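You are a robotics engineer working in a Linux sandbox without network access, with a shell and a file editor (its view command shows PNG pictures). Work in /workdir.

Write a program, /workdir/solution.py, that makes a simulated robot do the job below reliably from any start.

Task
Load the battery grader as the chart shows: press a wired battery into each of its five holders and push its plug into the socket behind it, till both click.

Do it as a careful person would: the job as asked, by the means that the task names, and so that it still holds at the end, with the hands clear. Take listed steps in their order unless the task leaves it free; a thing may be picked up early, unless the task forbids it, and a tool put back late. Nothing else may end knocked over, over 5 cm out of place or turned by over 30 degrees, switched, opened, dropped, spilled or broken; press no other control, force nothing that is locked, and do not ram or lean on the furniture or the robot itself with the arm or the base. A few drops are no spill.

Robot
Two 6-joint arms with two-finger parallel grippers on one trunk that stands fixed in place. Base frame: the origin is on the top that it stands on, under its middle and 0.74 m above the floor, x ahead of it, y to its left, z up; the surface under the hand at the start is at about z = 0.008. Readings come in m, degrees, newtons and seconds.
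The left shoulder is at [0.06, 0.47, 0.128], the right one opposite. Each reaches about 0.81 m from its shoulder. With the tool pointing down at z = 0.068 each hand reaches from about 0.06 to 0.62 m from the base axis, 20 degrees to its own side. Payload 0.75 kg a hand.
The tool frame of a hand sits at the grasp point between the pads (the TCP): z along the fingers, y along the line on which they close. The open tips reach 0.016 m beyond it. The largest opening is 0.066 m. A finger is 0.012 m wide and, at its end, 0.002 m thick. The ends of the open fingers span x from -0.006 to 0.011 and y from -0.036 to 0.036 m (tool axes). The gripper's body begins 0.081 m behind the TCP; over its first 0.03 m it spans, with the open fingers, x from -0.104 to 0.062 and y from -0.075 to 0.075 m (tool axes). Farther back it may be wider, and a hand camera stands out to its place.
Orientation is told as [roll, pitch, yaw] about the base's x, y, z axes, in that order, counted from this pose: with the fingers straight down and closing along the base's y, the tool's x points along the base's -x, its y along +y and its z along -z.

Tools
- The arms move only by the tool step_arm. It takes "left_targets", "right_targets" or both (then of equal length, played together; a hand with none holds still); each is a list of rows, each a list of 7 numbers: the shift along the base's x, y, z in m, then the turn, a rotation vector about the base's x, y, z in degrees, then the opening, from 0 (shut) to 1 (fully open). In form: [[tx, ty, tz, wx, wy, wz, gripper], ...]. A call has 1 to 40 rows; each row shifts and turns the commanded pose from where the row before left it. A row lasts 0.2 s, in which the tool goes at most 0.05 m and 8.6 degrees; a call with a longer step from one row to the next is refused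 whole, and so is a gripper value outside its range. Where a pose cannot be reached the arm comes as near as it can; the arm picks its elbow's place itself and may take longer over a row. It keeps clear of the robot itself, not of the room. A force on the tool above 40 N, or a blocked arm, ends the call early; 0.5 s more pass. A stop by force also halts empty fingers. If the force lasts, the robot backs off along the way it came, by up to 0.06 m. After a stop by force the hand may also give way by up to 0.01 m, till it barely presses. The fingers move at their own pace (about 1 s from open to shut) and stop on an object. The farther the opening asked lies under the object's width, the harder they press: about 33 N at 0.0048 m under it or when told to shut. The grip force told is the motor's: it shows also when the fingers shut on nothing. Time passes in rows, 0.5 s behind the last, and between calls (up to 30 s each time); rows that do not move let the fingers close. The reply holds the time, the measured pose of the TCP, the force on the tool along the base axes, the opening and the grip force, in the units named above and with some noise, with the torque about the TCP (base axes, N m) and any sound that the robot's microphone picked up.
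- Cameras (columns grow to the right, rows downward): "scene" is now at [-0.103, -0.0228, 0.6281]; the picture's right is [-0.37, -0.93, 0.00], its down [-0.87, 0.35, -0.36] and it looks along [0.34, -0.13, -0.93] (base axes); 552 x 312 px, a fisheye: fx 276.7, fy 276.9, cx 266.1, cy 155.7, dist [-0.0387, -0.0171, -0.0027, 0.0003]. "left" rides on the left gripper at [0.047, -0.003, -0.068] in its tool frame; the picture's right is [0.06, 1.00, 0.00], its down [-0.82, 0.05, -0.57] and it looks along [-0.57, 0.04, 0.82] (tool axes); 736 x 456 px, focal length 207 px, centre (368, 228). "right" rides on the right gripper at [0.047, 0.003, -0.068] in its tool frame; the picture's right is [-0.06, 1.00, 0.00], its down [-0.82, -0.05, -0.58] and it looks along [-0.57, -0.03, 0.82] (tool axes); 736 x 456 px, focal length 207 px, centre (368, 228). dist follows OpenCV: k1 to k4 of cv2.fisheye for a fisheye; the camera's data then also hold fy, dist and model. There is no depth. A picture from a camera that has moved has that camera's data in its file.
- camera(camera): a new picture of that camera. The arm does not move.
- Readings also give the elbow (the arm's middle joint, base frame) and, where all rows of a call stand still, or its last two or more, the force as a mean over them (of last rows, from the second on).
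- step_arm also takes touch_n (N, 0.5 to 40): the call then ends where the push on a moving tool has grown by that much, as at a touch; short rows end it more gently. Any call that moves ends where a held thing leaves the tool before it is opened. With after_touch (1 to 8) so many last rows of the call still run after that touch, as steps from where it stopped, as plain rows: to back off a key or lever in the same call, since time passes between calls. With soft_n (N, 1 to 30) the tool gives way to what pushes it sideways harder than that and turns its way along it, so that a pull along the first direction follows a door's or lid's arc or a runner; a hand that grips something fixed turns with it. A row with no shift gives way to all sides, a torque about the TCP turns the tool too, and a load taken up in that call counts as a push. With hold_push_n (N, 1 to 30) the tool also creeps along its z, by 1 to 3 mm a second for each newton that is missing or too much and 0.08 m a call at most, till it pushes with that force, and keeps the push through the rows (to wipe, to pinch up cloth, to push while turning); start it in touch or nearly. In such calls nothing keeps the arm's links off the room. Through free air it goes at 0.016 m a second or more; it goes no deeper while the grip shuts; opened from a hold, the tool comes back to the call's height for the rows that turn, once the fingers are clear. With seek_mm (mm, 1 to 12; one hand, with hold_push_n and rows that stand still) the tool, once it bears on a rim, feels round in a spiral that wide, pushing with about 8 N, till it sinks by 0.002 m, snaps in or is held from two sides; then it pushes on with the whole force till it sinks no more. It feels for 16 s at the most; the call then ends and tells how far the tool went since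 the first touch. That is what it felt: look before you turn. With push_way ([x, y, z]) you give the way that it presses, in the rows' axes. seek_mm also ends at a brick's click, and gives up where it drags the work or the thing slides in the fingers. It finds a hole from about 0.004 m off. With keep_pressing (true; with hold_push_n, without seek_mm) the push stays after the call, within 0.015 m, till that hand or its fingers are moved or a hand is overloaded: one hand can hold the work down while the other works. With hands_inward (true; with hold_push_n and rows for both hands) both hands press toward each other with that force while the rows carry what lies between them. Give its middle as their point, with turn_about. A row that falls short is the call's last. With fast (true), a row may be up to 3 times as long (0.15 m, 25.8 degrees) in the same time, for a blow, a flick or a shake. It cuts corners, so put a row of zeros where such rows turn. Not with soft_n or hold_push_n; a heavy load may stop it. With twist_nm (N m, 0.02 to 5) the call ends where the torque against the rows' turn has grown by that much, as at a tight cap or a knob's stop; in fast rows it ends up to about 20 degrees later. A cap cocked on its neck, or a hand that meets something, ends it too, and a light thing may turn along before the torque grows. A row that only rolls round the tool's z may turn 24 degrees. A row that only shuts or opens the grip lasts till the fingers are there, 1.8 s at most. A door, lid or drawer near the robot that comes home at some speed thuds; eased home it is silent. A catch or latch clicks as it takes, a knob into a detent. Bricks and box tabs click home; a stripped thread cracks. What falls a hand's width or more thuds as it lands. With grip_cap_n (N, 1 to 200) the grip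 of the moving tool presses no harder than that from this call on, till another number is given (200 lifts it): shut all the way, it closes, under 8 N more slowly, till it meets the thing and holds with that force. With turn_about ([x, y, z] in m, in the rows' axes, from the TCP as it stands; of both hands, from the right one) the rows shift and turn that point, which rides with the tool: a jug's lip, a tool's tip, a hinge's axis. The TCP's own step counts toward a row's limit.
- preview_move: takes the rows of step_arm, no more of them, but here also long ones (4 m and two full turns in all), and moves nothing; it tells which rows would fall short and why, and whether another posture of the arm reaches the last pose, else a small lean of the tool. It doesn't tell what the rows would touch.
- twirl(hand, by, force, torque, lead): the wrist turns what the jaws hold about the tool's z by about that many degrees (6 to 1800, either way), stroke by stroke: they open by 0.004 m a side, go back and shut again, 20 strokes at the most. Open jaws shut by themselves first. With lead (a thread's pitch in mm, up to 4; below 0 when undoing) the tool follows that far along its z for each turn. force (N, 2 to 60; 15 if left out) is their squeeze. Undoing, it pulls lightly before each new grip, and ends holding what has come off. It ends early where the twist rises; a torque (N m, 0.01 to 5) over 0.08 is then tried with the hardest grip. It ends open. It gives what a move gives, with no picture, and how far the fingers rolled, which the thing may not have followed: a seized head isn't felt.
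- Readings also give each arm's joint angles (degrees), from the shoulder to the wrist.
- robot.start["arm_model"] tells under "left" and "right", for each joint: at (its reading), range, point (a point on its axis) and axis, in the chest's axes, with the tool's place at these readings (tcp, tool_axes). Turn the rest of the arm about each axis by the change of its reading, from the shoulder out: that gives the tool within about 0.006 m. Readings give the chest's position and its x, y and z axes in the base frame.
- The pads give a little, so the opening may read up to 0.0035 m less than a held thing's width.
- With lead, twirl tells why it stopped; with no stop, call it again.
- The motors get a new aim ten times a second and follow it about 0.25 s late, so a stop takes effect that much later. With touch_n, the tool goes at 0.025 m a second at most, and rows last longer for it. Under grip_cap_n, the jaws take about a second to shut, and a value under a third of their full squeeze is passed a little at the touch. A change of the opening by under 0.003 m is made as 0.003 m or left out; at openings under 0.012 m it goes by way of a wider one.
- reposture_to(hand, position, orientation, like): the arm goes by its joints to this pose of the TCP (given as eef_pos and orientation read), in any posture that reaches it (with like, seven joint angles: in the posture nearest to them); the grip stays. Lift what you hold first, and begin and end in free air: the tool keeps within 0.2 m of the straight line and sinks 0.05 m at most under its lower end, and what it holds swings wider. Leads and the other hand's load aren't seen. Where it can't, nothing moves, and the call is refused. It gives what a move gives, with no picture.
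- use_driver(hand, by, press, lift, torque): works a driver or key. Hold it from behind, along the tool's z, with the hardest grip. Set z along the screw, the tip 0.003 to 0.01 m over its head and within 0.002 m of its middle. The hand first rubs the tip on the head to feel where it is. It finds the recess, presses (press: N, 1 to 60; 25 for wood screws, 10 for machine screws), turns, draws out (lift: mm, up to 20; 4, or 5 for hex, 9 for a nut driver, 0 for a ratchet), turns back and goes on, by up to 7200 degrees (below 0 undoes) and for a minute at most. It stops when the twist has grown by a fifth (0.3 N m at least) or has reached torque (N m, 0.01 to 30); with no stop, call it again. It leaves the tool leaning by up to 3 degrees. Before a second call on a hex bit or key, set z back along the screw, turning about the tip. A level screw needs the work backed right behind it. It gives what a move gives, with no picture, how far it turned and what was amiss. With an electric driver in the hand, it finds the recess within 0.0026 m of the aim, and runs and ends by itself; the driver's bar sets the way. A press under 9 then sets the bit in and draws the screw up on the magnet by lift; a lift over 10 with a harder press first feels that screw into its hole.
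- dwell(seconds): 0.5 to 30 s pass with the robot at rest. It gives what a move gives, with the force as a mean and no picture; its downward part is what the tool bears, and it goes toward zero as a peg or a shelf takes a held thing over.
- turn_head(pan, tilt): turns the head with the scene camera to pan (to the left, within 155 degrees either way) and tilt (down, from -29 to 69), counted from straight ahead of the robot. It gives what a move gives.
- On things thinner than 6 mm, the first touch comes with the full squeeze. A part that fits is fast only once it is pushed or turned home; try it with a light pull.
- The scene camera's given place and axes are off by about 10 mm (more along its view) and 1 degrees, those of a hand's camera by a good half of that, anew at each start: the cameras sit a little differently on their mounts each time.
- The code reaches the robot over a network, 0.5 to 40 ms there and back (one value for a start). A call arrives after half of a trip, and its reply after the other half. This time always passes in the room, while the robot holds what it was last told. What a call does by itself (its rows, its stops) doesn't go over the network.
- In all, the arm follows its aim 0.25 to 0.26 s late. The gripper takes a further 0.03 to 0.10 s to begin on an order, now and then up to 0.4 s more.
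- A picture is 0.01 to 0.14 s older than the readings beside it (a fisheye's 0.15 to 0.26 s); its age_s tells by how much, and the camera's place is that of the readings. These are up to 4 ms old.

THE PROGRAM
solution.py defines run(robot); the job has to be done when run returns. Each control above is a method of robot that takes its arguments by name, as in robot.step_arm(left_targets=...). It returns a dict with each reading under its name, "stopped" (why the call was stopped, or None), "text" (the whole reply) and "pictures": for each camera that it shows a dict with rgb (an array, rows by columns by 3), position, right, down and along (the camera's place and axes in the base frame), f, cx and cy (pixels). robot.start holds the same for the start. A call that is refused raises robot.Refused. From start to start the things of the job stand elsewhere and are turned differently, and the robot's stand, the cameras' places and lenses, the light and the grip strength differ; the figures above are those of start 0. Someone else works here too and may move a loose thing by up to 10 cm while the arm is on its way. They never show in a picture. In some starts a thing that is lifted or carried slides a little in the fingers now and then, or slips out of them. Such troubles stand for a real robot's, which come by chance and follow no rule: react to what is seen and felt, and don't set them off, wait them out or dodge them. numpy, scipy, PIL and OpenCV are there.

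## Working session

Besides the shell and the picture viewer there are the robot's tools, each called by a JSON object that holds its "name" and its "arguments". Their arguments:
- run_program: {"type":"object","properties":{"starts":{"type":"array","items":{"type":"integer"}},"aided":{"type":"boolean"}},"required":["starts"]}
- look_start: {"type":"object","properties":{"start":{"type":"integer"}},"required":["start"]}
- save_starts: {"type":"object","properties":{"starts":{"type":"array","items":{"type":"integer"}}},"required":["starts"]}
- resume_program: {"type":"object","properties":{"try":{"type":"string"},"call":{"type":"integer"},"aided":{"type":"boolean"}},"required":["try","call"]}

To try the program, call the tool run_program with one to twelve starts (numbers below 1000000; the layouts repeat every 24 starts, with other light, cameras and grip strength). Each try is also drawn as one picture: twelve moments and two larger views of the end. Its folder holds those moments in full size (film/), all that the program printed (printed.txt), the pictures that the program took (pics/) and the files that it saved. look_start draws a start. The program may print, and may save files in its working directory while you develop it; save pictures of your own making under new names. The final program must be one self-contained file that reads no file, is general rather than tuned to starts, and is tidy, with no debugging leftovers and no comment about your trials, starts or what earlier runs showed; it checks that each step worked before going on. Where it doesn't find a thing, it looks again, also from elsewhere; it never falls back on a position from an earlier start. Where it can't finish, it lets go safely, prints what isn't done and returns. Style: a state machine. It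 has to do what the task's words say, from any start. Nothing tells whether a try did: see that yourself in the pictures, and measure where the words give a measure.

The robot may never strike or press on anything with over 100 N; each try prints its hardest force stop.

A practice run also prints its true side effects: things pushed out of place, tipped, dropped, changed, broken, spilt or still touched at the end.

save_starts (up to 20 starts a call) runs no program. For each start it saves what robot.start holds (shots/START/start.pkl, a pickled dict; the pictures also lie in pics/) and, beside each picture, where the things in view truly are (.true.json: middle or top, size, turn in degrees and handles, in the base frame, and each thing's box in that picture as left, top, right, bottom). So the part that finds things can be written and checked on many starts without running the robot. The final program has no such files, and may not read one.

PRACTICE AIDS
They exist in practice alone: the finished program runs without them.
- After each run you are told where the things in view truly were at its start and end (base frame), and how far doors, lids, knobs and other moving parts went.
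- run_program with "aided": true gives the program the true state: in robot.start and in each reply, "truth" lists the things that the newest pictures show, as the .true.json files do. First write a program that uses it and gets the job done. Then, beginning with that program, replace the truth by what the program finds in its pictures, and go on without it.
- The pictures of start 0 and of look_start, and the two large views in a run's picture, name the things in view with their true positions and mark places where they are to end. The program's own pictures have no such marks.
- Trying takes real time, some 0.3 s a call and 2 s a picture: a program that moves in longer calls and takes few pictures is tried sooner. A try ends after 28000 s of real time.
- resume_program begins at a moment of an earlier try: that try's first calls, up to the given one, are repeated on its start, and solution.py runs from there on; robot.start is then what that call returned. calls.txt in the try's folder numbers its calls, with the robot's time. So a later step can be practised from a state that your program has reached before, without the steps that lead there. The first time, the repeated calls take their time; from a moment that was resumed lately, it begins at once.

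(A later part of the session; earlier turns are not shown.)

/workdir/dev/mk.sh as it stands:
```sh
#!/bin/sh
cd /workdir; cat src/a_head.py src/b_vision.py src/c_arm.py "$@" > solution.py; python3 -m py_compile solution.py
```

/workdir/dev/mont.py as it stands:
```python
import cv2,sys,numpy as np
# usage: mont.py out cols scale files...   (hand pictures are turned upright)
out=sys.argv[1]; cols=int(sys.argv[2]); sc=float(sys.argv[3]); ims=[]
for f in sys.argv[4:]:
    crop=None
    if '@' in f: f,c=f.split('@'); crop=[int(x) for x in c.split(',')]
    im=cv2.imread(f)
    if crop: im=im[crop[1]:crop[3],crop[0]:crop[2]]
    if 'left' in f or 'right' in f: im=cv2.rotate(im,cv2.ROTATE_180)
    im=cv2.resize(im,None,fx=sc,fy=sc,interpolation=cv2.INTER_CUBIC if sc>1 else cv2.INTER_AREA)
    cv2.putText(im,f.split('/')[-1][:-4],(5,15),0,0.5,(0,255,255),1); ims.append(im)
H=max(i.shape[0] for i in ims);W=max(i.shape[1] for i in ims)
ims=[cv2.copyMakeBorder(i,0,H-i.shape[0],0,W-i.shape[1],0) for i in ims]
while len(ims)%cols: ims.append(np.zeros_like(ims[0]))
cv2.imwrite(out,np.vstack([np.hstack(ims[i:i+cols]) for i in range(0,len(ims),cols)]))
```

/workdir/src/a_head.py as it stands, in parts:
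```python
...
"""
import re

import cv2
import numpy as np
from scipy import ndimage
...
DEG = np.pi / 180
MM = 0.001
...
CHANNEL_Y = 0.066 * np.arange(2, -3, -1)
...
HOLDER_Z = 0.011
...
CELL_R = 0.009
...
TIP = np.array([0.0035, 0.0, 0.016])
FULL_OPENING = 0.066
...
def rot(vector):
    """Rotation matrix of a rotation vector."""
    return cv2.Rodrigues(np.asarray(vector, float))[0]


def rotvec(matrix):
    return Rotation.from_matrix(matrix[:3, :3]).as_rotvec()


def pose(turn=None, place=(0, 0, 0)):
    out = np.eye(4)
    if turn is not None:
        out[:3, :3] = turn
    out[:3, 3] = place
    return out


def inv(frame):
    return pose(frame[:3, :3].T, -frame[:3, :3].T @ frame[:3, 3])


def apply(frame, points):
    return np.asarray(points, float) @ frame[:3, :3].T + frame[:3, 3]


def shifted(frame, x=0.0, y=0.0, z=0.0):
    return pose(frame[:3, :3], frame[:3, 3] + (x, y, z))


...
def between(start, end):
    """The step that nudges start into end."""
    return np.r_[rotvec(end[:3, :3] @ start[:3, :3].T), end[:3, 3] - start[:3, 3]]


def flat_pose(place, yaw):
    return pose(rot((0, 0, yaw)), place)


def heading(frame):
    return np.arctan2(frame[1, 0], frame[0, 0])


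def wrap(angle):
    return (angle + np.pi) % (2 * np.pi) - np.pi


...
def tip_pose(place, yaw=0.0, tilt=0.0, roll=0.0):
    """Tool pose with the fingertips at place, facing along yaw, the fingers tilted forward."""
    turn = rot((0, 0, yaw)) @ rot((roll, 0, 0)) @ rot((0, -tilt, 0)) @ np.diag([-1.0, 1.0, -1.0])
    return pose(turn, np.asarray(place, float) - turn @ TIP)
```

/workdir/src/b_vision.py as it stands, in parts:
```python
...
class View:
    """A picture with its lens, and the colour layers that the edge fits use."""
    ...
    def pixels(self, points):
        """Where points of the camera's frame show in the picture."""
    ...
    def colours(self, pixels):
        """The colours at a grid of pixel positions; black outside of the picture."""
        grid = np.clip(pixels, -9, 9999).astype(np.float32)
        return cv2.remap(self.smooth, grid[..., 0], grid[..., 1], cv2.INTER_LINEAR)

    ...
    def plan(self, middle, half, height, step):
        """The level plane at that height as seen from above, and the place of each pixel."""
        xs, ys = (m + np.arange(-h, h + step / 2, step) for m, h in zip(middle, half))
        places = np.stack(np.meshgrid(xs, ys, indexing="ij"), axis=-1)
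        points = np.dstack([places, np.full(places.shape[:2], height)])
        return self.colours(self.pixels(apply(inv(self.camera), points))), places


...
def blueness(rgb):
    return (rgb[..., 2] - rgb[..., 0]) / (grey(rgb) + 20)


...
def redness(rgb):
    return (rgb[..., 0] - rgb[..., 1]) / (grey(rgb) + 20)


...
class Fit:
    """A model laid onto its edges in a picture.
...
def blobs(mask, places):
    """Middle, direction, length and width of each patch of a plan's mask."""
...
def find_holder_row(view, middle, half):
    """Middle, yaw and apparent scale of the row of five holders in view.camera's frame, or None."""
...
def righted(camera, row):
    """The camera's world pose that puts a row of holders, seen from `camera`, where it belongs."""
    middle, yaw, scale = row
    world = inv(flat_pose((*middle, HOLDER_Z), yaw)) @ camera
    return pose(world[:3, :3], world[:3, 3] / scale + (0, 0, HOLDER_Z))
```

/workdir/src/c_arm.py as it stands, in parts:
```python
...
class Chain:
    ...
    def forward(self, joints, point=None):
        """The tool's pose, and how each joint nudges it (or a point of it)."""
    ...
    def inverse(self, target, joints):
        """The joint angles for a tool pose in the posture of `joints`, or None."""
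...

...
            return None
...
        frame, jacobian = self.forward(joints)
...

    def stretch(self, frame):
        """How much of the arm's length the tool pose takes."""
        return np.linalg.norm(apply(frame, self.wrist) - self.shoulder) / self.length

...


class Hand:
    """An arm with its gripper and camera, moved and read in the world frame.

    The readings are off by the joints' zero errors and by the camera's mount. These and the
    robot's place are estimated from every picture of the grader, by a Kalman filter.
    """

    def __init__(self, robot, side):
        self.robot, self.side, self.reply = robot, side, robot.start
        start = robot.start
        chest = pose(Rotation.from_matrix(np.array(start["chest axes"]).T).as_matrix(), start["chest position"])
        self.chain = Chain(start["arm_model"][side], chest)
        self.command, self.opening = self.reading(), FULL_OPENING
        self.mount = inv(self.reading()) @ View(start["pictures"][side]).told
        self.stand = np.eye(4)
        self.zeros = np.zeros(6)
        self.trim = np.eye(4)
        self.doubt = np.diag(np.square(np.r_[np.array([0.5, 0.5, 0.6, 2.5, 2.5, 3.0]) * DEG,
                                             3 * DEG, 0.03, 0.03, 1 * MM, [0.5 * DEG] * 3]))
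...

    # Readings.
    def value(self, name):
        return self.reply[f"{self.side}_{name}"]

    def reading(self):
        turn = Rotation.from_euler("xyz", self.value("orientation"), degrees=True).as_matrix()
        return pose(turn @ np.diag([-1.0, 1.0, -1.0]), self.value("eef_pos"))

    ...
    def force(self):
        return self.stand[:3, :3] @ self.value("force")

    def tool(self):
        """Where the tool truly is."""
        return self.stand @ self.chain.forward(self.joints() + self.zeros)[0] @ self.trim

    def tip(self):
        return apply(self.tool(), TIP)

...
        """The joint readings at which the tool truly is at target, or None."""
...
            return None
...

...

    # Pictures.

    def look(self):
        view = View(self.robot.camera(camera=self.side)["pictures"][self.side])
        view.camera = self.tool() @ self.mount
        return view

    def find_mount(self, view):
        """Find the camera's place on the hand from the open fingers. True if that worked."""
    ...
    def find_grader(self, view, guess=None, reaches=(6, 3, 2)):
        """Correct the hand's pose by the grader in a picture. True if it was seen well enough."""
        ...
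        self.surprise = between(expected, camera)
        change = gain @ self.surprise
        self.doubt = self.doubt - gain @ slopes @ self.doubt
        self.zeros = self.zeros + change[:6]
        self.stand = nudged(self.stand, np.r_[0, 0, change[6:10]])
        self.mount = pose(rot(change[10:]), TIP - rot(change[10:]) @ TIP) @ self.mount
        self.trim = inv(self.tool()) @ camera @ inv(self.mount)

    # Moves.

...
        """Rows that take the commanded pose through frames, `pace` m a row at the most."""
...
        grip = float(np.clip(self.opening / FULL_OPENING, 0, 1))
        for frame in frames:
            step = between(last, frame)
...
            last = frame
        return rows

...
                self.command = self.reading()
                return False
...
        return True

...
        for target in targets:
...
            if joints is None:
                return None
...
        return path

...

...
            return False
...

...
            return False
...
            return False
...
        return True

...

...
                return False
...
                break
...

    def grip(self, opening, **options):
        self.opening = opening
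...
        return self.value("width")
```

```bash
cd /workdir && python3 - <<'E'
import re
s=open('src/c_arm.py').read()
a=s.index('    def stretch(self, frame):')
b=s.index('class Hand:')
s=s[:a]+'''    def solve(self, target):
        """The joint angles for a tool pose in the arm's usual posture, or None."""
        if self.stretch(target) > 1:
            return None
        joints = self.zero.copy()
        was, goal = (apply(frame, self.wrist) - self.points[0] for frame in (self.tool, target))
        joints[0] += wrap(np.arctan2(goal[1], goal[0]) - np.arctan2(was[1], was[0])) * self.axes[0][2]
        frame, jacobian = self.forward(joints)
        was, goal = frame[:, 1], target[:, 1]
        joints[5] += (np.arctan2(goal[1], goal[0]) - np.arctan2(was[1], was[0])) * np.sign(jacobian[2, 5])
        joints = self.inverse(target, wrap(joints))
        return None if joints is None else wrap(joints)

    def stretch(self, frame):
        """How much of the arm's length the tool pose takes."""
        return np.linalg.norm(apply(frame, self.wrist) - self.shoulder) / self.length

    def allows(self, joints, margin=3 * DEG):
        return bool(np.all((joints > self.limits[:, 0] + margin) & (joints < self.limits[:, 1] - margin)))


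'''+s[b:]
a=s.index('    def joints_for(')
b=s.index('    # Pictures.')
s=s[:a]+'''    def joints_for(self, target):
        """The joint readings at which the tool truly is at target, or None."""
        joints = self.chain.solve(inv(self.stand) @ target @ inv(self.trim))
        if joints is None or not self.chain.allows(joints - self.zeros):
            return None
        return joints - self.zeros

    def stretch(self, target):
        return self.chain.stretch(inv(self.stand) @ target @ inv(self.trim))

'''+s[b:]
a=s.index('    # Moves.')
s=s[:a]+'''    # Moves.

    def rows(self, frames, pace):
        """Rows that take the commanded pose through frames, `pace` m a row at the most."""
        rows, last = [], self.command
        grip = float(np.clip(self.opening / FULL_OPENING, 0, 1))
        for frame in frames:
            step = between(last, frame)
            count = int(np.ceil(max(1, np.linalg.norm(step[3:]) / pace, np.linalg.norm(step[:3]) / (8.4 * DEG))))
            rows += [[*map(float, step[3:] / count), *map(float, step[:3] / count / DEG), grip]] * count
            last = frame
        return rows

    def send(self, frames, pace=0.048, **options):
        """Command the tool through base frames. False if it was stopped or fell short."""
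        rows = self.rows(frames, pace)
        for first in range(0, len(rows), 40):
            self.reply = self.robot.step_arm(**{f"{self.side}_targets": rows[first:first + 40]}, **options)
            self.sounds += re.findall(r"heard: (.*)", self.reply["text"])
            if self.reply["stopped"] or "out of reach" in self.reply["text"]:
                self.command = self.reading()
                return False
        self.command = frames[-1]
        return True

    def path(self, targets, pace):
        """Joint readings, a row apart, that lead through world poses; None if one is out of reach."""
        path, last = [], self.joints()
        for target in targets:
            joints = self.joints_for(target)
            if joints is None:
                return None
            frames = [self.chain.forward(last + t * (joints - last))[0] for t in np.linspace(0, 1, 5)]
            steps = np.array([between(a, b) for a, b in zip(frames, frames[1:])])
            count = 4 * max(np.linalg.norm(steps[:, 3:], axis=1).max() / pace,
                            np.linalg.norm(steps[:, :3], axis=1).max() / (7 * DEG))
            path += list(np.linspace(last, joints, int(count) + 2)[1:])
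            last = joints
        return path

    def leads(self, path):
        """The commands that make up for the joints' lag along a path, and the way each joint last went."""
        frames, last, way = [], self.joints(), self.way
        for joints in path:
            way = np.where(np.abs(joints - last) > 0.02 * DEG, joints > last, way).astype(int)
            frames.append(self.chain.forward(joints + self.slack[way, np.arange(6)])[0])
            last = joints
        return frames, way

    def reaches(self, *targets):
        """Whether the arm can go through these world poses."""
        path = self.path(targets, 0.15)
        if path is None:
            return False
        rows = self.rows(self.leads(path[::-4][::-1])[0], 1.0)
        rows = [[*np.sum(rows[i:i + 4], axis=0)[:6].tolist(), rows[i][6]] for i in range(0, len(rows), 4)]
        return "would fall short" not in self.robot.preview_move(**{f"{self.side}_targets": rows})["text"]

    def move(self, *targets, pace=0.04, **options):
        """Take the tool through world poses in free air. False if that didn't work."""
        path = self.path(targets, pace)
        if path is None:
            return False
        before = self.joints()
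        frames, way = self.leads(path)
        if not self.send(frames, **options):
            return False
        self._learn_slack(before, path[-1], way)
        return True

    def _learn_slack(self, before, wanted, way):
        """Update how far the command must lead each joint, going down (row 0) and going up (row 1)."""
        now = self.joints()
        miss = wanted - now
        stuck = (np.abs(now - before) < 0.04 * DEG) & (np.abs(miss) > 0.05 * DEG)
        turned = ((way != self.way) | stuck) & (np.abs(wanted - before).max() < 5 * DEG)
        self.slack[way, np.arange(6)] += miss + stuck * np.sign(miss) * 0.06 * DEG
        self.slack[1 - way, np.arange(6)] += miss * ~turned
        other = np.clip(self.slack[1] - self.slack[0], 0.1 * DEG, 2.5 * DEG) * (1 - 2 * way)
        self.slack[1 - way, np.arange(6)] = self.slack[way, np.arange(6)] + other
        self.way = way

    def settle(self, target, tolerance=0.6 * MM, tries=5):
        """Move to a world pose and correct until the fingertips are there. False if they aren't near."""
        for _ in range(tries):
            if not self.move(target, pace=0.015):
                return False
            miss = np.linalg.norm(self.tip() - apply(target, TIP))
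            self.misses.append(miss)
            if miss < tolerance:
                break
        return miss < 3 * tolerance

    def grip(self, opening, **options):
        self.opening = opening
        self.send([self.command], **options)
        return self.value("width")

'''
s=s.replace('''        self.command_joints = self.joints()
''','')
s=s.replace('''        self.slack = np.array([[-0.3], [0.3]]) * np.ones(6) * DEG
        self.sounds = ""
''','''        self.slack = np.outer((-1, 1), (0.2, 0.5, 0.55, 0.3, 0.2, 0.15)) * DEG
        self.way = np.ones(6, int)
        self.sounds = []
        self.misses = []
''')
open('src/c_arm.py','w').write(s)
h=open('src/a_head.py').read()
h=h.replace('import cv2\n','import re\n\nimport cv2\n')
open('src/a_head.py','w').write(h)
E
cat > dev/x_common.py <<'E'
import pickle
np.set_printoptions(suppress=True,precision=4,linewidth=170)
class Logged:
    """dev: logs every call"""
    def __init__(s,robot): s.r=robot; s.start=robot.start; s.Refused=robot.Refused; s.log=[]; s.n=0
    def __getattr__(s,name):
        f=getattr(s.r,name)
        def call(**k):
            out=f(**k); s.n+=1; s.log.append((name,k,{a:b for a,b in out.items() if a!='pictures'})); return out
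        return call
def extra(h):
    return [l for l in h.reply['text'].split('\n') if not l.startswith(('left_','right_','chest','head','time_s')) and 'joints allow' not in l]
def show(h,tag=''):
    T=h.tool(); print(tag,h.side,'tip',h.tip(),'rot',rotvec(T[:3,:3]@np.diag([-1.,1,-1]))/DEG,'F',h.force().round(1),'w',h.value('width'),'g',h.value('grasp_force'),'t',h.reply['time_s'],extra(h))
def setup(robot,sides=('left','right')):
    H={s:Hand(robot,s) for s in('left','right')}
    for s,h in H.items(): print('mount',h.find_mount(View(robot.start['pictures'][s])))
    v=View(robot.start['pictures']['scene']); v.camera=v.told
    row=find_holder_row(v,(0.28,0),(0.3,0.4))
    for s,h in H.items():
        h.stand=inv(flat_pose((*row[0],0),row[1]))
    H['right'].move(tip_pose(apply(H['right'].stand,(0.28,-0.47,0.2))))
    for s,h in H.items():
        sg=1 if s=='left' else -1
        if s in sides:
            print(h.move(tip_pose((-0.02,sg*0.12,0.15))))
            w=h.look(); rr=find_holder_row(w,(0,0),(0.12,0.25)); print(rr, h.find_grader(w,righted(w.camera,rr),(8,5,3,2)))
            for T in (tip_pose((0.02,sg*0.12,0.08),-sg*0.5,0.3),tip_pose((0.0,sg*0.10,0.06),0,0),tip_pose((0.06,sg*0.08,0.06),0,0.6)):
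                h.move(T); w=h.look(); print(h.find_grader(w,None,(12,6,3,2)),h.last_fit.count,h.surprise[:3]/DEG,h.surprise[3:]/MM,h.zeros/DEG)
            h.move(shifted(h.tool(),z=0.1))
        h.move(tip_pose(apply(h.stand,(0.28,sg*0.47,0.2))))
    robot.turn_head(pan=0,tilt=68)
    v=View(robot.camera(camera='scene')['pictures']['scene']); v.camera=v.told
    row=find_holder_row(v,(0.28,0),(0.3,0.4)); v.camera=righted(v.camera,row)
    return H,v
def cells_in(view,middle,half,step):
    rgb,places=view.plan(middle,half,CELL_R,step)
    return [b for b in blobs(blueness(rgb)>0.55,places) if 0.04<b[2]<0.1]
def lead_score(v,C):
    s=np.arange(0.037,0.052,0.0005); t=np.arange(-0.004,0.0041,0.0004)
    P=np.stack(np.meshgrid(s,t,[-0.001],indexing='ij'),-1)[:,:,0]
    return np.mean(redness(v.colours(v.pixels(apply(inv(v.camera)@C,P)))).max(axis=1))
def see_cell(h,guess):
    v=h.look(); b=min(cells_in(v,guess[:2,3],(0.12,0.12),MM),key=lambda b:np.linalg.norm(b[0]-guess[:2,3]))
    f=Fit(v,cell_outline,v.camera,flat_pose((*b[0],CELL_R),b[1]),[1e-4,2*DEG,10*DEG,.005,.005,.004],(6,3,2))
    ends=[f.pose,f.pose@flat_pose((0,0,0),np.pi)]; sc=[lead_score(v,e) for e in ends]; C=ends[np.argmax(sc)]
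    print('cell',f.count,C[:3,3],heading(C)/DEG,f.step[1]/DEG,'base',apply(inv(h.stand),C[:3,3]),sc); return C
E
cat > dev/e6.py <<'E'
def aligned(held):
    x=held[:3,0]*(1,0,1); x=x/np.linalg.norm(x); z=np.cross(x,(0,1,0))
    return pose(np.stack([x,(0,1,0),z],1),held[:3,3]*(1,0,1))
def see_held(h,w,held):
    f=Fit(w,cell_outline,h.mount,held,[1e-4,3*DEG,1.5*DEG,.003,.001,.003],(6,3,2)); print('held',f.count,f.step[:3]/DEG,f.step[3:]/MM,f.pose[:3,3]); return f.pose
def load(h,C,ch,tilt):
    h.opening=0.04
    for z in (0.09,0.035):
        print(h.move(tip_pose((*C[:2,3],z),heading(C) if z<0.05 or abs(heading(C))<1.6 else 0,tilt))); C=see_cell(h,C)
    h.opening=0.034
    G=tip_pose(apply(C,(0.002,0,-0.003)),heading(C),tilt); h.misses=[]
    h.settle(shifted(G,z=0.02),1.5*MM); h.settle(G); print('misses',np.array(h.misses)/MM); show(h)
    h.grip(0); show(h,'gripped')
    held=aligned(inv(h.tool())@C)
    h.move(shifted(G,z=0.05)); w=h.look(); held=see_held(h,w,held)
    y=CHANNEL_Y[ch]; S=flat_pose((0,y,HOLDER_Z+CELL_R),0)
    up=pose(rot((0,-25*DEG,0)),(0,y,0.16))
    print(h.move(shifted(G,z=0.12),flat_pose((*C[:2,3],0.16),heading(C))@pose(rot((0,-25*DEG,0)))@inv(held))); h.look()
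    print(h.move(shifted(up,x=-0.02)@inv(held))); h.look(); h.robot.camera(camera='scene')
    print(h.move(pose(rot((0,-20*DEG,0)),(0.015,y,0.10))@inv(held),pose(rot((0,-10*DEG,0)),(0.01,y,0.06))@inv(held),shifted(S,z=0.025)@inv(held)))
    h.misses=[]
    for i in range(2):
        w=h.look(); print(h.find_grader(w),h.last_fit.count,h.surprise[:3]/DEG,h.surprise[3:]/MM); held=see_held(h,w,held)
        h.settle(shifted(S,z=0.015)@inv(held))
    print('misses',np.array(h.misses)/MM)
    slack=h.slack.copy(); way=h.way.copy(); h.sounds=[]
    for z in (0.008,0.002,-0.004,-0.010,-0.016,-0.022,-0.028,-0.034):
        q=h.joints_for(shifted(S,z=z)@inv(held)); fr,h.way=h.leads([q]); h.send(fr,0.004)
        show(h,'z %g cell %s'%(z,(h.tool()@held)[:3,3])); PRESS.append((q+h.slack[h.way,np.arange(6)],h.joints(),h.value('force'),h.value('moment'),h.chain.forward(h.joints())[1]))
        if h.reply['stopped'] or h.sounds: break
    fr,h.way=h.leads([h.joints()]); h.send(fr); h.grip(0.032); h.move(shifted(h.tool(),z=0.04)); h.look(); h.move(shifted(h.tool(),z=0.1))
PRESS=[]
def run(robot):
    robot=Logged(robot)
    H,v=setup(robot)
    cs=[b for b in cells_in(v,(-0.1,0),(0.28,0.6),2*MM) if b[0][0]<0.2]; print(cs)
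    try:
        for side,sg,chs in (('right',-1,(3,4)),('left',1,(2,1,0))):
            h=H[side]
            for b,ch in zip(sorted([b for b in cs if b[0][1]*sg>0],key=lambda b:abs(b[0][1])),chs):
                yaw=b[1] if abs(wrap(b[1]))<np.pi/2 else wrap(b[1]+np.pi)
                h.move(tip_pose((*b[0],0.16),yaw,20*DEG))
                load(h,flat_pose((*b[0],CELL_R),yaw),ch,20*DEG)
            h.move(tip_pose(apply(h.stand,(0.28,sg*0.47,0.2))))
        robot.camera(camera='scene')
    finally:
        pickle.dump(PRESS,open('press.pkl','wb')); print('calls',robot.n)
        pickle.dump({s:{k:(x if k!='chain' else x.__dict__) for k,x in h.__dict__.items() if k not in('robot','last_fit','reply')} for s,h in H.items()},open('hands.pkl','wb'))
E
dev/mk.sh dev/x_common.py dev/e6.py
```

```text
(no output)
```

{"name": "run_program", "arguments": {"starts": [1]}}

```text
start 1: the program crashed; ended at 82 s after 81 calls; force stops 1, the hardest at 43 N; side effects: none; picture: runs/010_start1/film.png
truly, at the start (base frame, m): red battery lead middle [0.389, 0.429, 0.003]; wired battery middle [0.289, 0.429, 0.009], turned -94.0 degrees; white lead plug middle [0.468, 0.416, 0.004], turned -94.0 degrees; red battery lead middle [0.316, 0.286, 0.003]; wired battery middle [0.22, 0.314, 0.009], turned -101.0 degrees; white lead plug middle [0.396, 0.279, 0.004], turned -101.0 degrees; red battery lead middle [0.411, 0.225, 0.003]; wired battery middle [0.312, 0.21, 0.009], turned -86.0 degrees; white lead plug middle [0.491, 0.223, 0.004], turned -86.0 degrees; red battery lead middle [0.284, -0.231, 0.008]; wired battery middle [0.274, -0.221, 0.009], turned 53.0 degrees; white lead plug middle [0.359, -0.251, 0.004], turned -95.0 degrees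; red battery lead middle [0.306, -0.394, 0.003]; wired battery middle [0.22, -0.444, 0.009], turned -65.0 degrees; white lead plug middle [0.382, -0.368, 0.004], turned -65.0 degrees; loading chart middle [0.656, -0.015, 0.133], turned -89.0 degrees
truly, at the end (base frame, m): red battery lead middle [0.389, 0.429, 0.003]; wired battery middle [0.289, 0.429, 0.009], turned -94.0 degrees; white lead plug middle [0.468, 0.416, 0.004], turned -94.0 degrees; red battery lead middle [0.316, 0.286, 0.003]; wired battery middle [0.22, 0.314, 0.009], turned -101.0 degrees; white lead plug middle [0.396, 0.279, 0.004], turned -101.0 degrees; red battery lead middle [0.411, 0.225, 0.003]; wired battery middle [0.312, 0.21, 0.009], turned -86.0 degrees; white lead plug middle [0.491, 0.223, 0.004], turned -86.0 degrees; wired battery middle [0.331, -0.096, 0.021], turned 90.0 degrees; wired battery middle [0.22, -0.444, 0.009], turned -65.0 degrees; white lead plug middle [0.382, -0.368, 0.004], turned -65.0 degrees
 far: 1, the hardest at 43 N']
z -0.01 cell [ 0.0006 -0.066   0.0234] right tip [ 0.0051 -0.0658  0.0241] rot [  0.57   -21.8313   1.6726] F [-8.2 -8.9 20.8] w 0.0174 g 27.8 t 70.1 ['stops so far: 1, the hardest at 43 N']
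z -0.016 cell [ 0.0006 -0.066   0.0232] right tip [ 0.0051 -0.0659  0.0239] rot [  0.6633 -21.8834   1.4818] F [-12.3 -13.5  30. ] w 0.0174 g 28.1 t 71.0 ['stops so far: 1, the hardest at 43 N']
z -0.022 cell [ 0.0023 -0.066   0.0167] right tip [ 0.0068 -0.0659  0.0174] rot [  0.8061 -22.0086   1.1209] F [-10.6 -13.2  28.5] w 0.0174 g 27.9 t 72.0 ['heard: snap', 'stops so far: 1, the hardest at 43 N']
True
cell 52 [-0.1081 -0.4133  0.0088] 25.213942754712722 -0.3805765741970954 base [ 0.2144 -0.4424  0.0086] [np.float32(0.07302199), np.float32(0.24022718)]
True
cell 57 [-0.1087 -0.4138  0.0092] -154.88796615193692 -0.6108857531147984 base [ 0.2138 -0.4429  0.009 ] [np.float32(0.07618649), np.float32(0.0044084787)]
misses []
 right tip [-0.1076 -0.413   0.0357] rot [  4.3159 -19.7316  25.0265] F [0.1 0.4 1.1] w 0.0403 g 0.0 t 81.0 ['stops so far: 1, the hardest at 43 N']
gripped right tip [-0.1085 -0.4125  0.0335] rot [  4.4933 -19.4714  25.0922] F [-0.5 -0.3  0.5] w 0.0 g 20.0 t 82.2 ['stops so far: 1, the hardest at 43 N']
held 44 [-0.      0.4492  0.3179] [-0.1998 -1.046  -0.1844] [ 0.0122 -0.001   0.0385]
False
False
False
True 27 [-0.0321  0.1835  0.489 ] [-0.3568  0.0591 -0.2815]
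held 44 [-0.      0.0584 -0.042 ] [ 0.1028  0.0706 -0.1068] [ 0.0123 -0.001   0.0384]
True 27 [0.0253 0.1152 0.3936] [ 1.1672 -0.5154 -0.2265]
held 45 [ 0.      0.1638 -0.0997] [-0.0521  0.0175  0.1236] [ 0.0123 -0.001   0.0385]
misses []
calls 81
Traceback (most recent call last):
  File "solution.py", line 704, in run
    load(h,flat_pose((*b[0],CELL_R),yaw),ch,20*DEG)
    ~~~~^^^^^^^^^^^^^^^^^^^^^^^^^^^^^^^^^^^^^^^^^^^
  File "solution.py", line 689, in load
    q=h.joints_for(shifted(S,z=z)@inv(held)); fr,h.way=h.leads([q]); h.send(fr,0.004)
                                                       ~~~~~~~^^^^^
  File "solution.py", line 561, in leads
    way = np.where(np.abs(joints - last) > 0.02 * DEG, joints > last, way).astype(int)
                          ~~~~~~~^~~~~~
TypeError: unsupported operand type(s) for -: 'NoneType' and 'float'
```

```bash
cd /workdir && cut -c1-250 runs/010_start1/printed.txt | head -50; ls runs/010_start1/pics | grep png | tr '\n' ' '
```

```text
mount True
mount True
True
(array([-0.0033,  0.0214]), np.float64(-0.11762322599023921), np.float64(0.8896968140270249)) True
True 184 [-0.0209  0.1086  0.1038] [-1.0256  0.5849 -1.0082] [-0.1163 -0.3115 -0.2801  6.7547 -1.6134  1.8235]
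True 170 [ 0.065   0.2    -0.0996] [ 0.3023 -0.0326  0.2533] [-0.12   -0.3307 -0.2604  6.8612 -1.6031  1.7488]
True 120 [0.3667 0.0014 0.1959] [-0.8871 -0.1742 -0.6784] [-0.1148 -0.2549 -0.327   7.0002 -1.6294  1.3893]
True
(array([-0.001 , -0.0026]), np.float64(-0.06297166785333806), np.float64(1.0178565548771528)) True
True 202 [-0.4682 -0.0397  0.2985] [-0.3787 -0.3157  0.0082] [ 0.0044 -0.0875  0.005   0.2954  1.9119 -2.3932]
True 154 [ 0.1056 -0.079   0.0432] [ 0.1791 -0.227   0.1414] [-0.0003 -0.1025  0.0144  0.2739  1.8793 -2.5316]
True 106 [-0.0851 -0.0574  0.063 ] [-0.5097  0.1248 -0.4014] [-0.0014 -0.0586 -0.0064  0.2671  1.8507 -2.5809]
[(array([-0.1099,  0.3441]), np.float64(2.9739538886969763), np.float64(0.06386816843547766), np.float64(0.01948284719813184)), (array([-0.1094, -0.4124]), np.float64(-2.7128990939535718), np.float64(0.062149293252985266), np.float64(0.02186269380726
True
cell 41 [-0.0524 -0.1948  0.0032] 142.0501507875817 -2.6022733955208626 base [ 0.271  -0.2241  0.0029] [np.float32(0.34947294), np.float32(0.13443342)]
True
cell 51 [-0.0557 -0.1921  0.0096] -37.63750868104326 0.7101908108074516 base [ 0.2678 -0.2214  0.0094] [np.float32(-0.18674679), np.float32(0.45565358)]
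misses [3.8655 4.0499 2.1362 1.6981 2.786  4.2389 3.9589 3.314 ]
 right tip [-0.0549 -0.1942  0.0102] rot [ -6.4818 -19.0729 -38.2078] F [-4.3 -2.   7.7] w 0.0328 g 0.1 t 50.4 ['stops so far: 1, the hardest at 43 N', 'stopped in row 1 (right hand): the force on the tool passed its limit at 43 N (the readings are f
gripped right tip [-0.0533 -0.1933  0.0102] rot [ -6.1373 -19.3357 -37.8799] F [0.1 0.1 0.6] w 0.0174 g 27.9 t 51.4 ['stops so far: 1, the hardest at 43 N']
held 42 [ 0.      0.4147 -1.3603] [-0.835   0.0361 -0.9638] [0.0073 0.     0.0163]
True
True
True
True 98 [-0.0118 -0.0009  0.019 ] [ 0.077   0.3973 -0.0435]
held 43 [ 0.      0.7315 -0.2177] [-0.5267  0.0183  0.4066] [0.0077 0.0001 0.0158]
True 98 [ 0.0223 -0.0153 -0.0177] [ 0.0035  0.1818 -0.006 ]
held 44 [0.     0.7466 0.0668] [-0.5386 -0.089   0.6996] [ 0.0079 -0.      0.0149]
misses [6.6185 1.4302 1.7911 1.5277 1.82   1.1943 1.4408 2.7404 1.0627 1.5084]
z 0.008 cell [ 0.0007 -0.0661  0.0284] right tip [ 0.0052 -0.066   0.029 ] rot [  0.4875 -21.3998   1.4312] F [-0.7  0.1  2.3] w 0.0174 g 27.7 t 66.9 ['stops so far: 1, the hardest at 43 N']
z 0.002 cell [ 0.0006 -0.066   0.0259] right tip [ 0.0051 -0.0659  0.0265] rot [  0.3512 -21.3244   1.625 ] F [-0.8 -1.4  8.2] w 0.0174 g 28.2 t 68.0 ['stops so far: 1, the hardest at 43 N']
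z -0.004 cell [ 0.0005 -0.0659  0.0235] right tip [ 0.005  -0.0657  0.0241] rot [  0.4897 -21.6268   1.7152] F [-3.5 -4.9 15.4] w 0.0174 g 28.5 t 69.0 ['stops so far: 1, the hardest at 43 N']
z -0.01 cell [ 0.0006 -0.066   0.0234] right tip [ 0.0051 -0.0658  0.0241] rot [  0.57   -21.8313   1.6726] F [-8.2 -8.9 20.8] w 0.0174 g 27.8 t 70.1 ['stops so far: 1, the hardest at 43 N']
z -0.016 cell [ 0.0006 -0.066   0.0232] right tip [ 0.0051 -0.0659  0.0239] rot [  0.6633 -21.8834   1.4818] F [-12.3 -13.5  30. ] w 0.0174 g 28.1 t 71.0 ['stops so far: 1, the hardest at 43 N']
z -0.022 cell [ 0.0023 -0.066   0.0167] right tip [ 0.0068 -0.0659  0.0174] rot [  0.8061 -22.0086   1.1209] F [-10.6 -13.2  28.5] w 0.0174 g 27.9 t 72.0 ['heard: snap', 'stops so far: 1, the hardest at 43 N']
True
cell 52 [-0.1081 -0.4133  0.0088] 25.213942754712722 -0.3805765741970954 base [ 0.2144 -0.4424  0.0086] [np.float32(0.07302199), np.float32(0.24022718)]
True
cell 57 [-0.1087 -0.4138  0.0092] -154.88796615193692 -0.6108857531147984 base [ 0.2138 -0.4429  0.009 ] [np.float32(0.07618649), np.float32(0.0044084787)]
misses []
 right tip [-0.1076 -0.413   0.0357] rot [  4.3159 -19.7316  25.0265] F [0.1 0.4 1.1] w 0.0403 g 0.0 t 81.0 ['stops so far: 1, the hardest at 43 N']
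gripped right tip [-0.1085 -0.4125  0.0335] rot [  4.4933 -19.4714  25.0922] F [-0.5 -0.3  0.5] w 0.0 g 20.0 t 82.2 ['stops so far: 1, the hardest at 43 N']
held 44 [-0.      0.4492  0.3179] [-0.1998 -1.046  -0.1844] [ 0.0122 -0.001   0.0385]
False
False
False
True 27 [-0.0321  0.1835  0.489 ] [-0.3568  0.0591 -0.2815]
held 44 [-0.      0.0584 -0.042 ] [ 0.1028  0.0706 -0.1068] [ 0.0123 -0.001   0.0384]
True 27 [0.0253 0.1152 0.3936] [ 1.1672 -0.5154 -0.2265]
held 45 [ 0.      0.1638 -0.0997] [-0.0521  0.0175  0.1236] [ 0.0123 -0.001   0.0385]
000_left.png 000_right.png 000_scene.png 003_left.png 006_left.png 008_left.png 010_left.png 015_right.png 017_right.png 020_right.png 022_right.png 027_scene.png 030_right.png 033_right.png 047_right.png 049_right.png 052_right.png 053_scene.png 055_right.png 062_right.png 079_right.png 084_right.png 086_right.png 088_right.png 089_right.png 090_right.png 091_scene.png 092_right.png 093_right.png 
```

View /workdir/runs/010_start1/film.png

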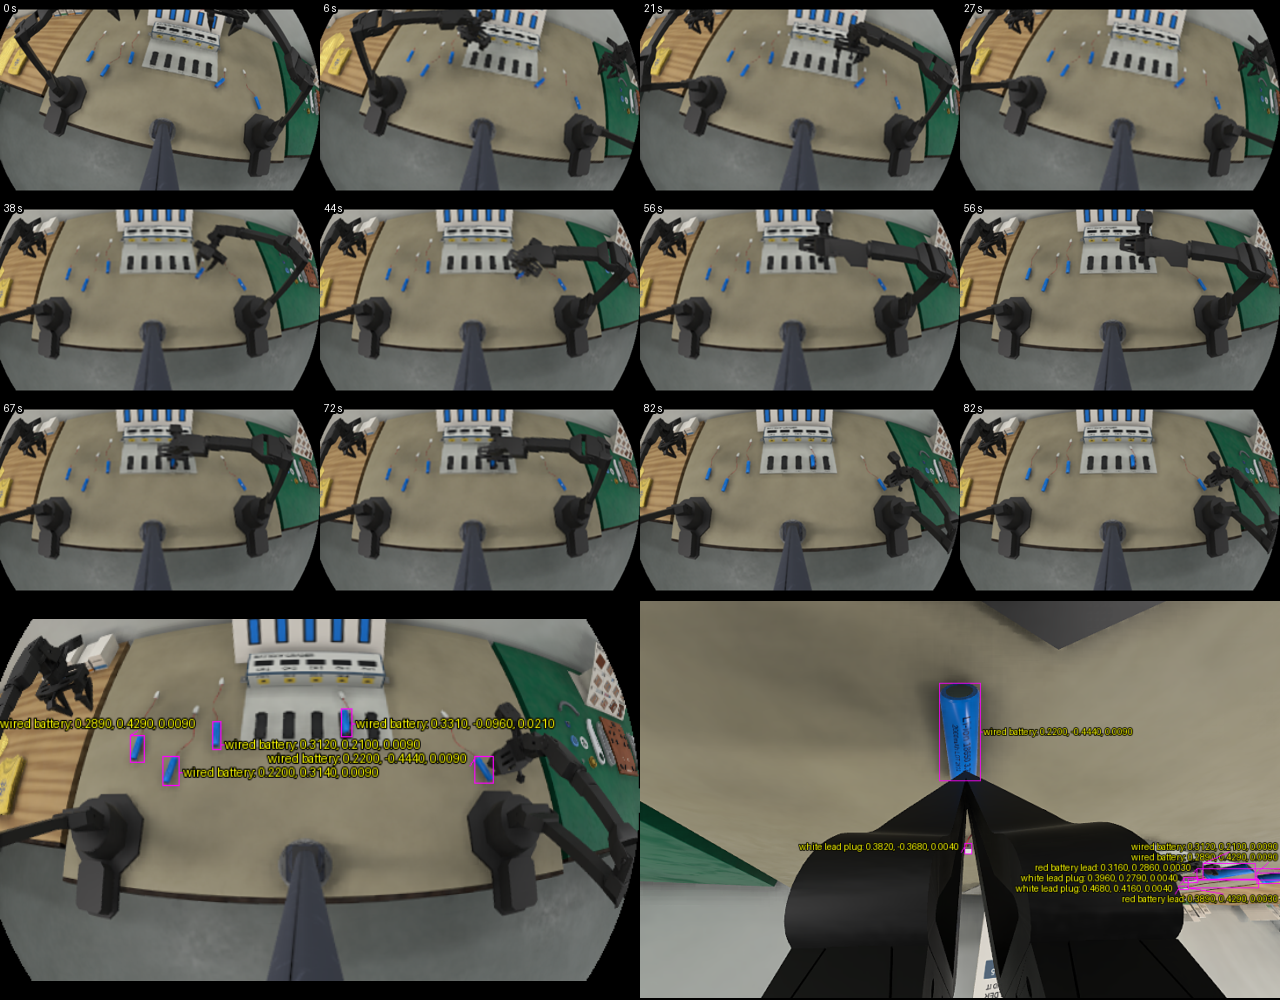

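```bash
cd /workdir && P=runs/010_start1/pics; python3 dev/mont.py /tmp/m.png 3 1.3 $P/030_right.png@168,0,568,400 $P/033_right.png@168,0,568,400 $P/047_right.png@168,56,568,456 $P/052_right.png@168,56,568,456 $P/062_right.png@168,56,568,456 $P/079_right.png@168,56,568,456
```

```text
(no output)
```

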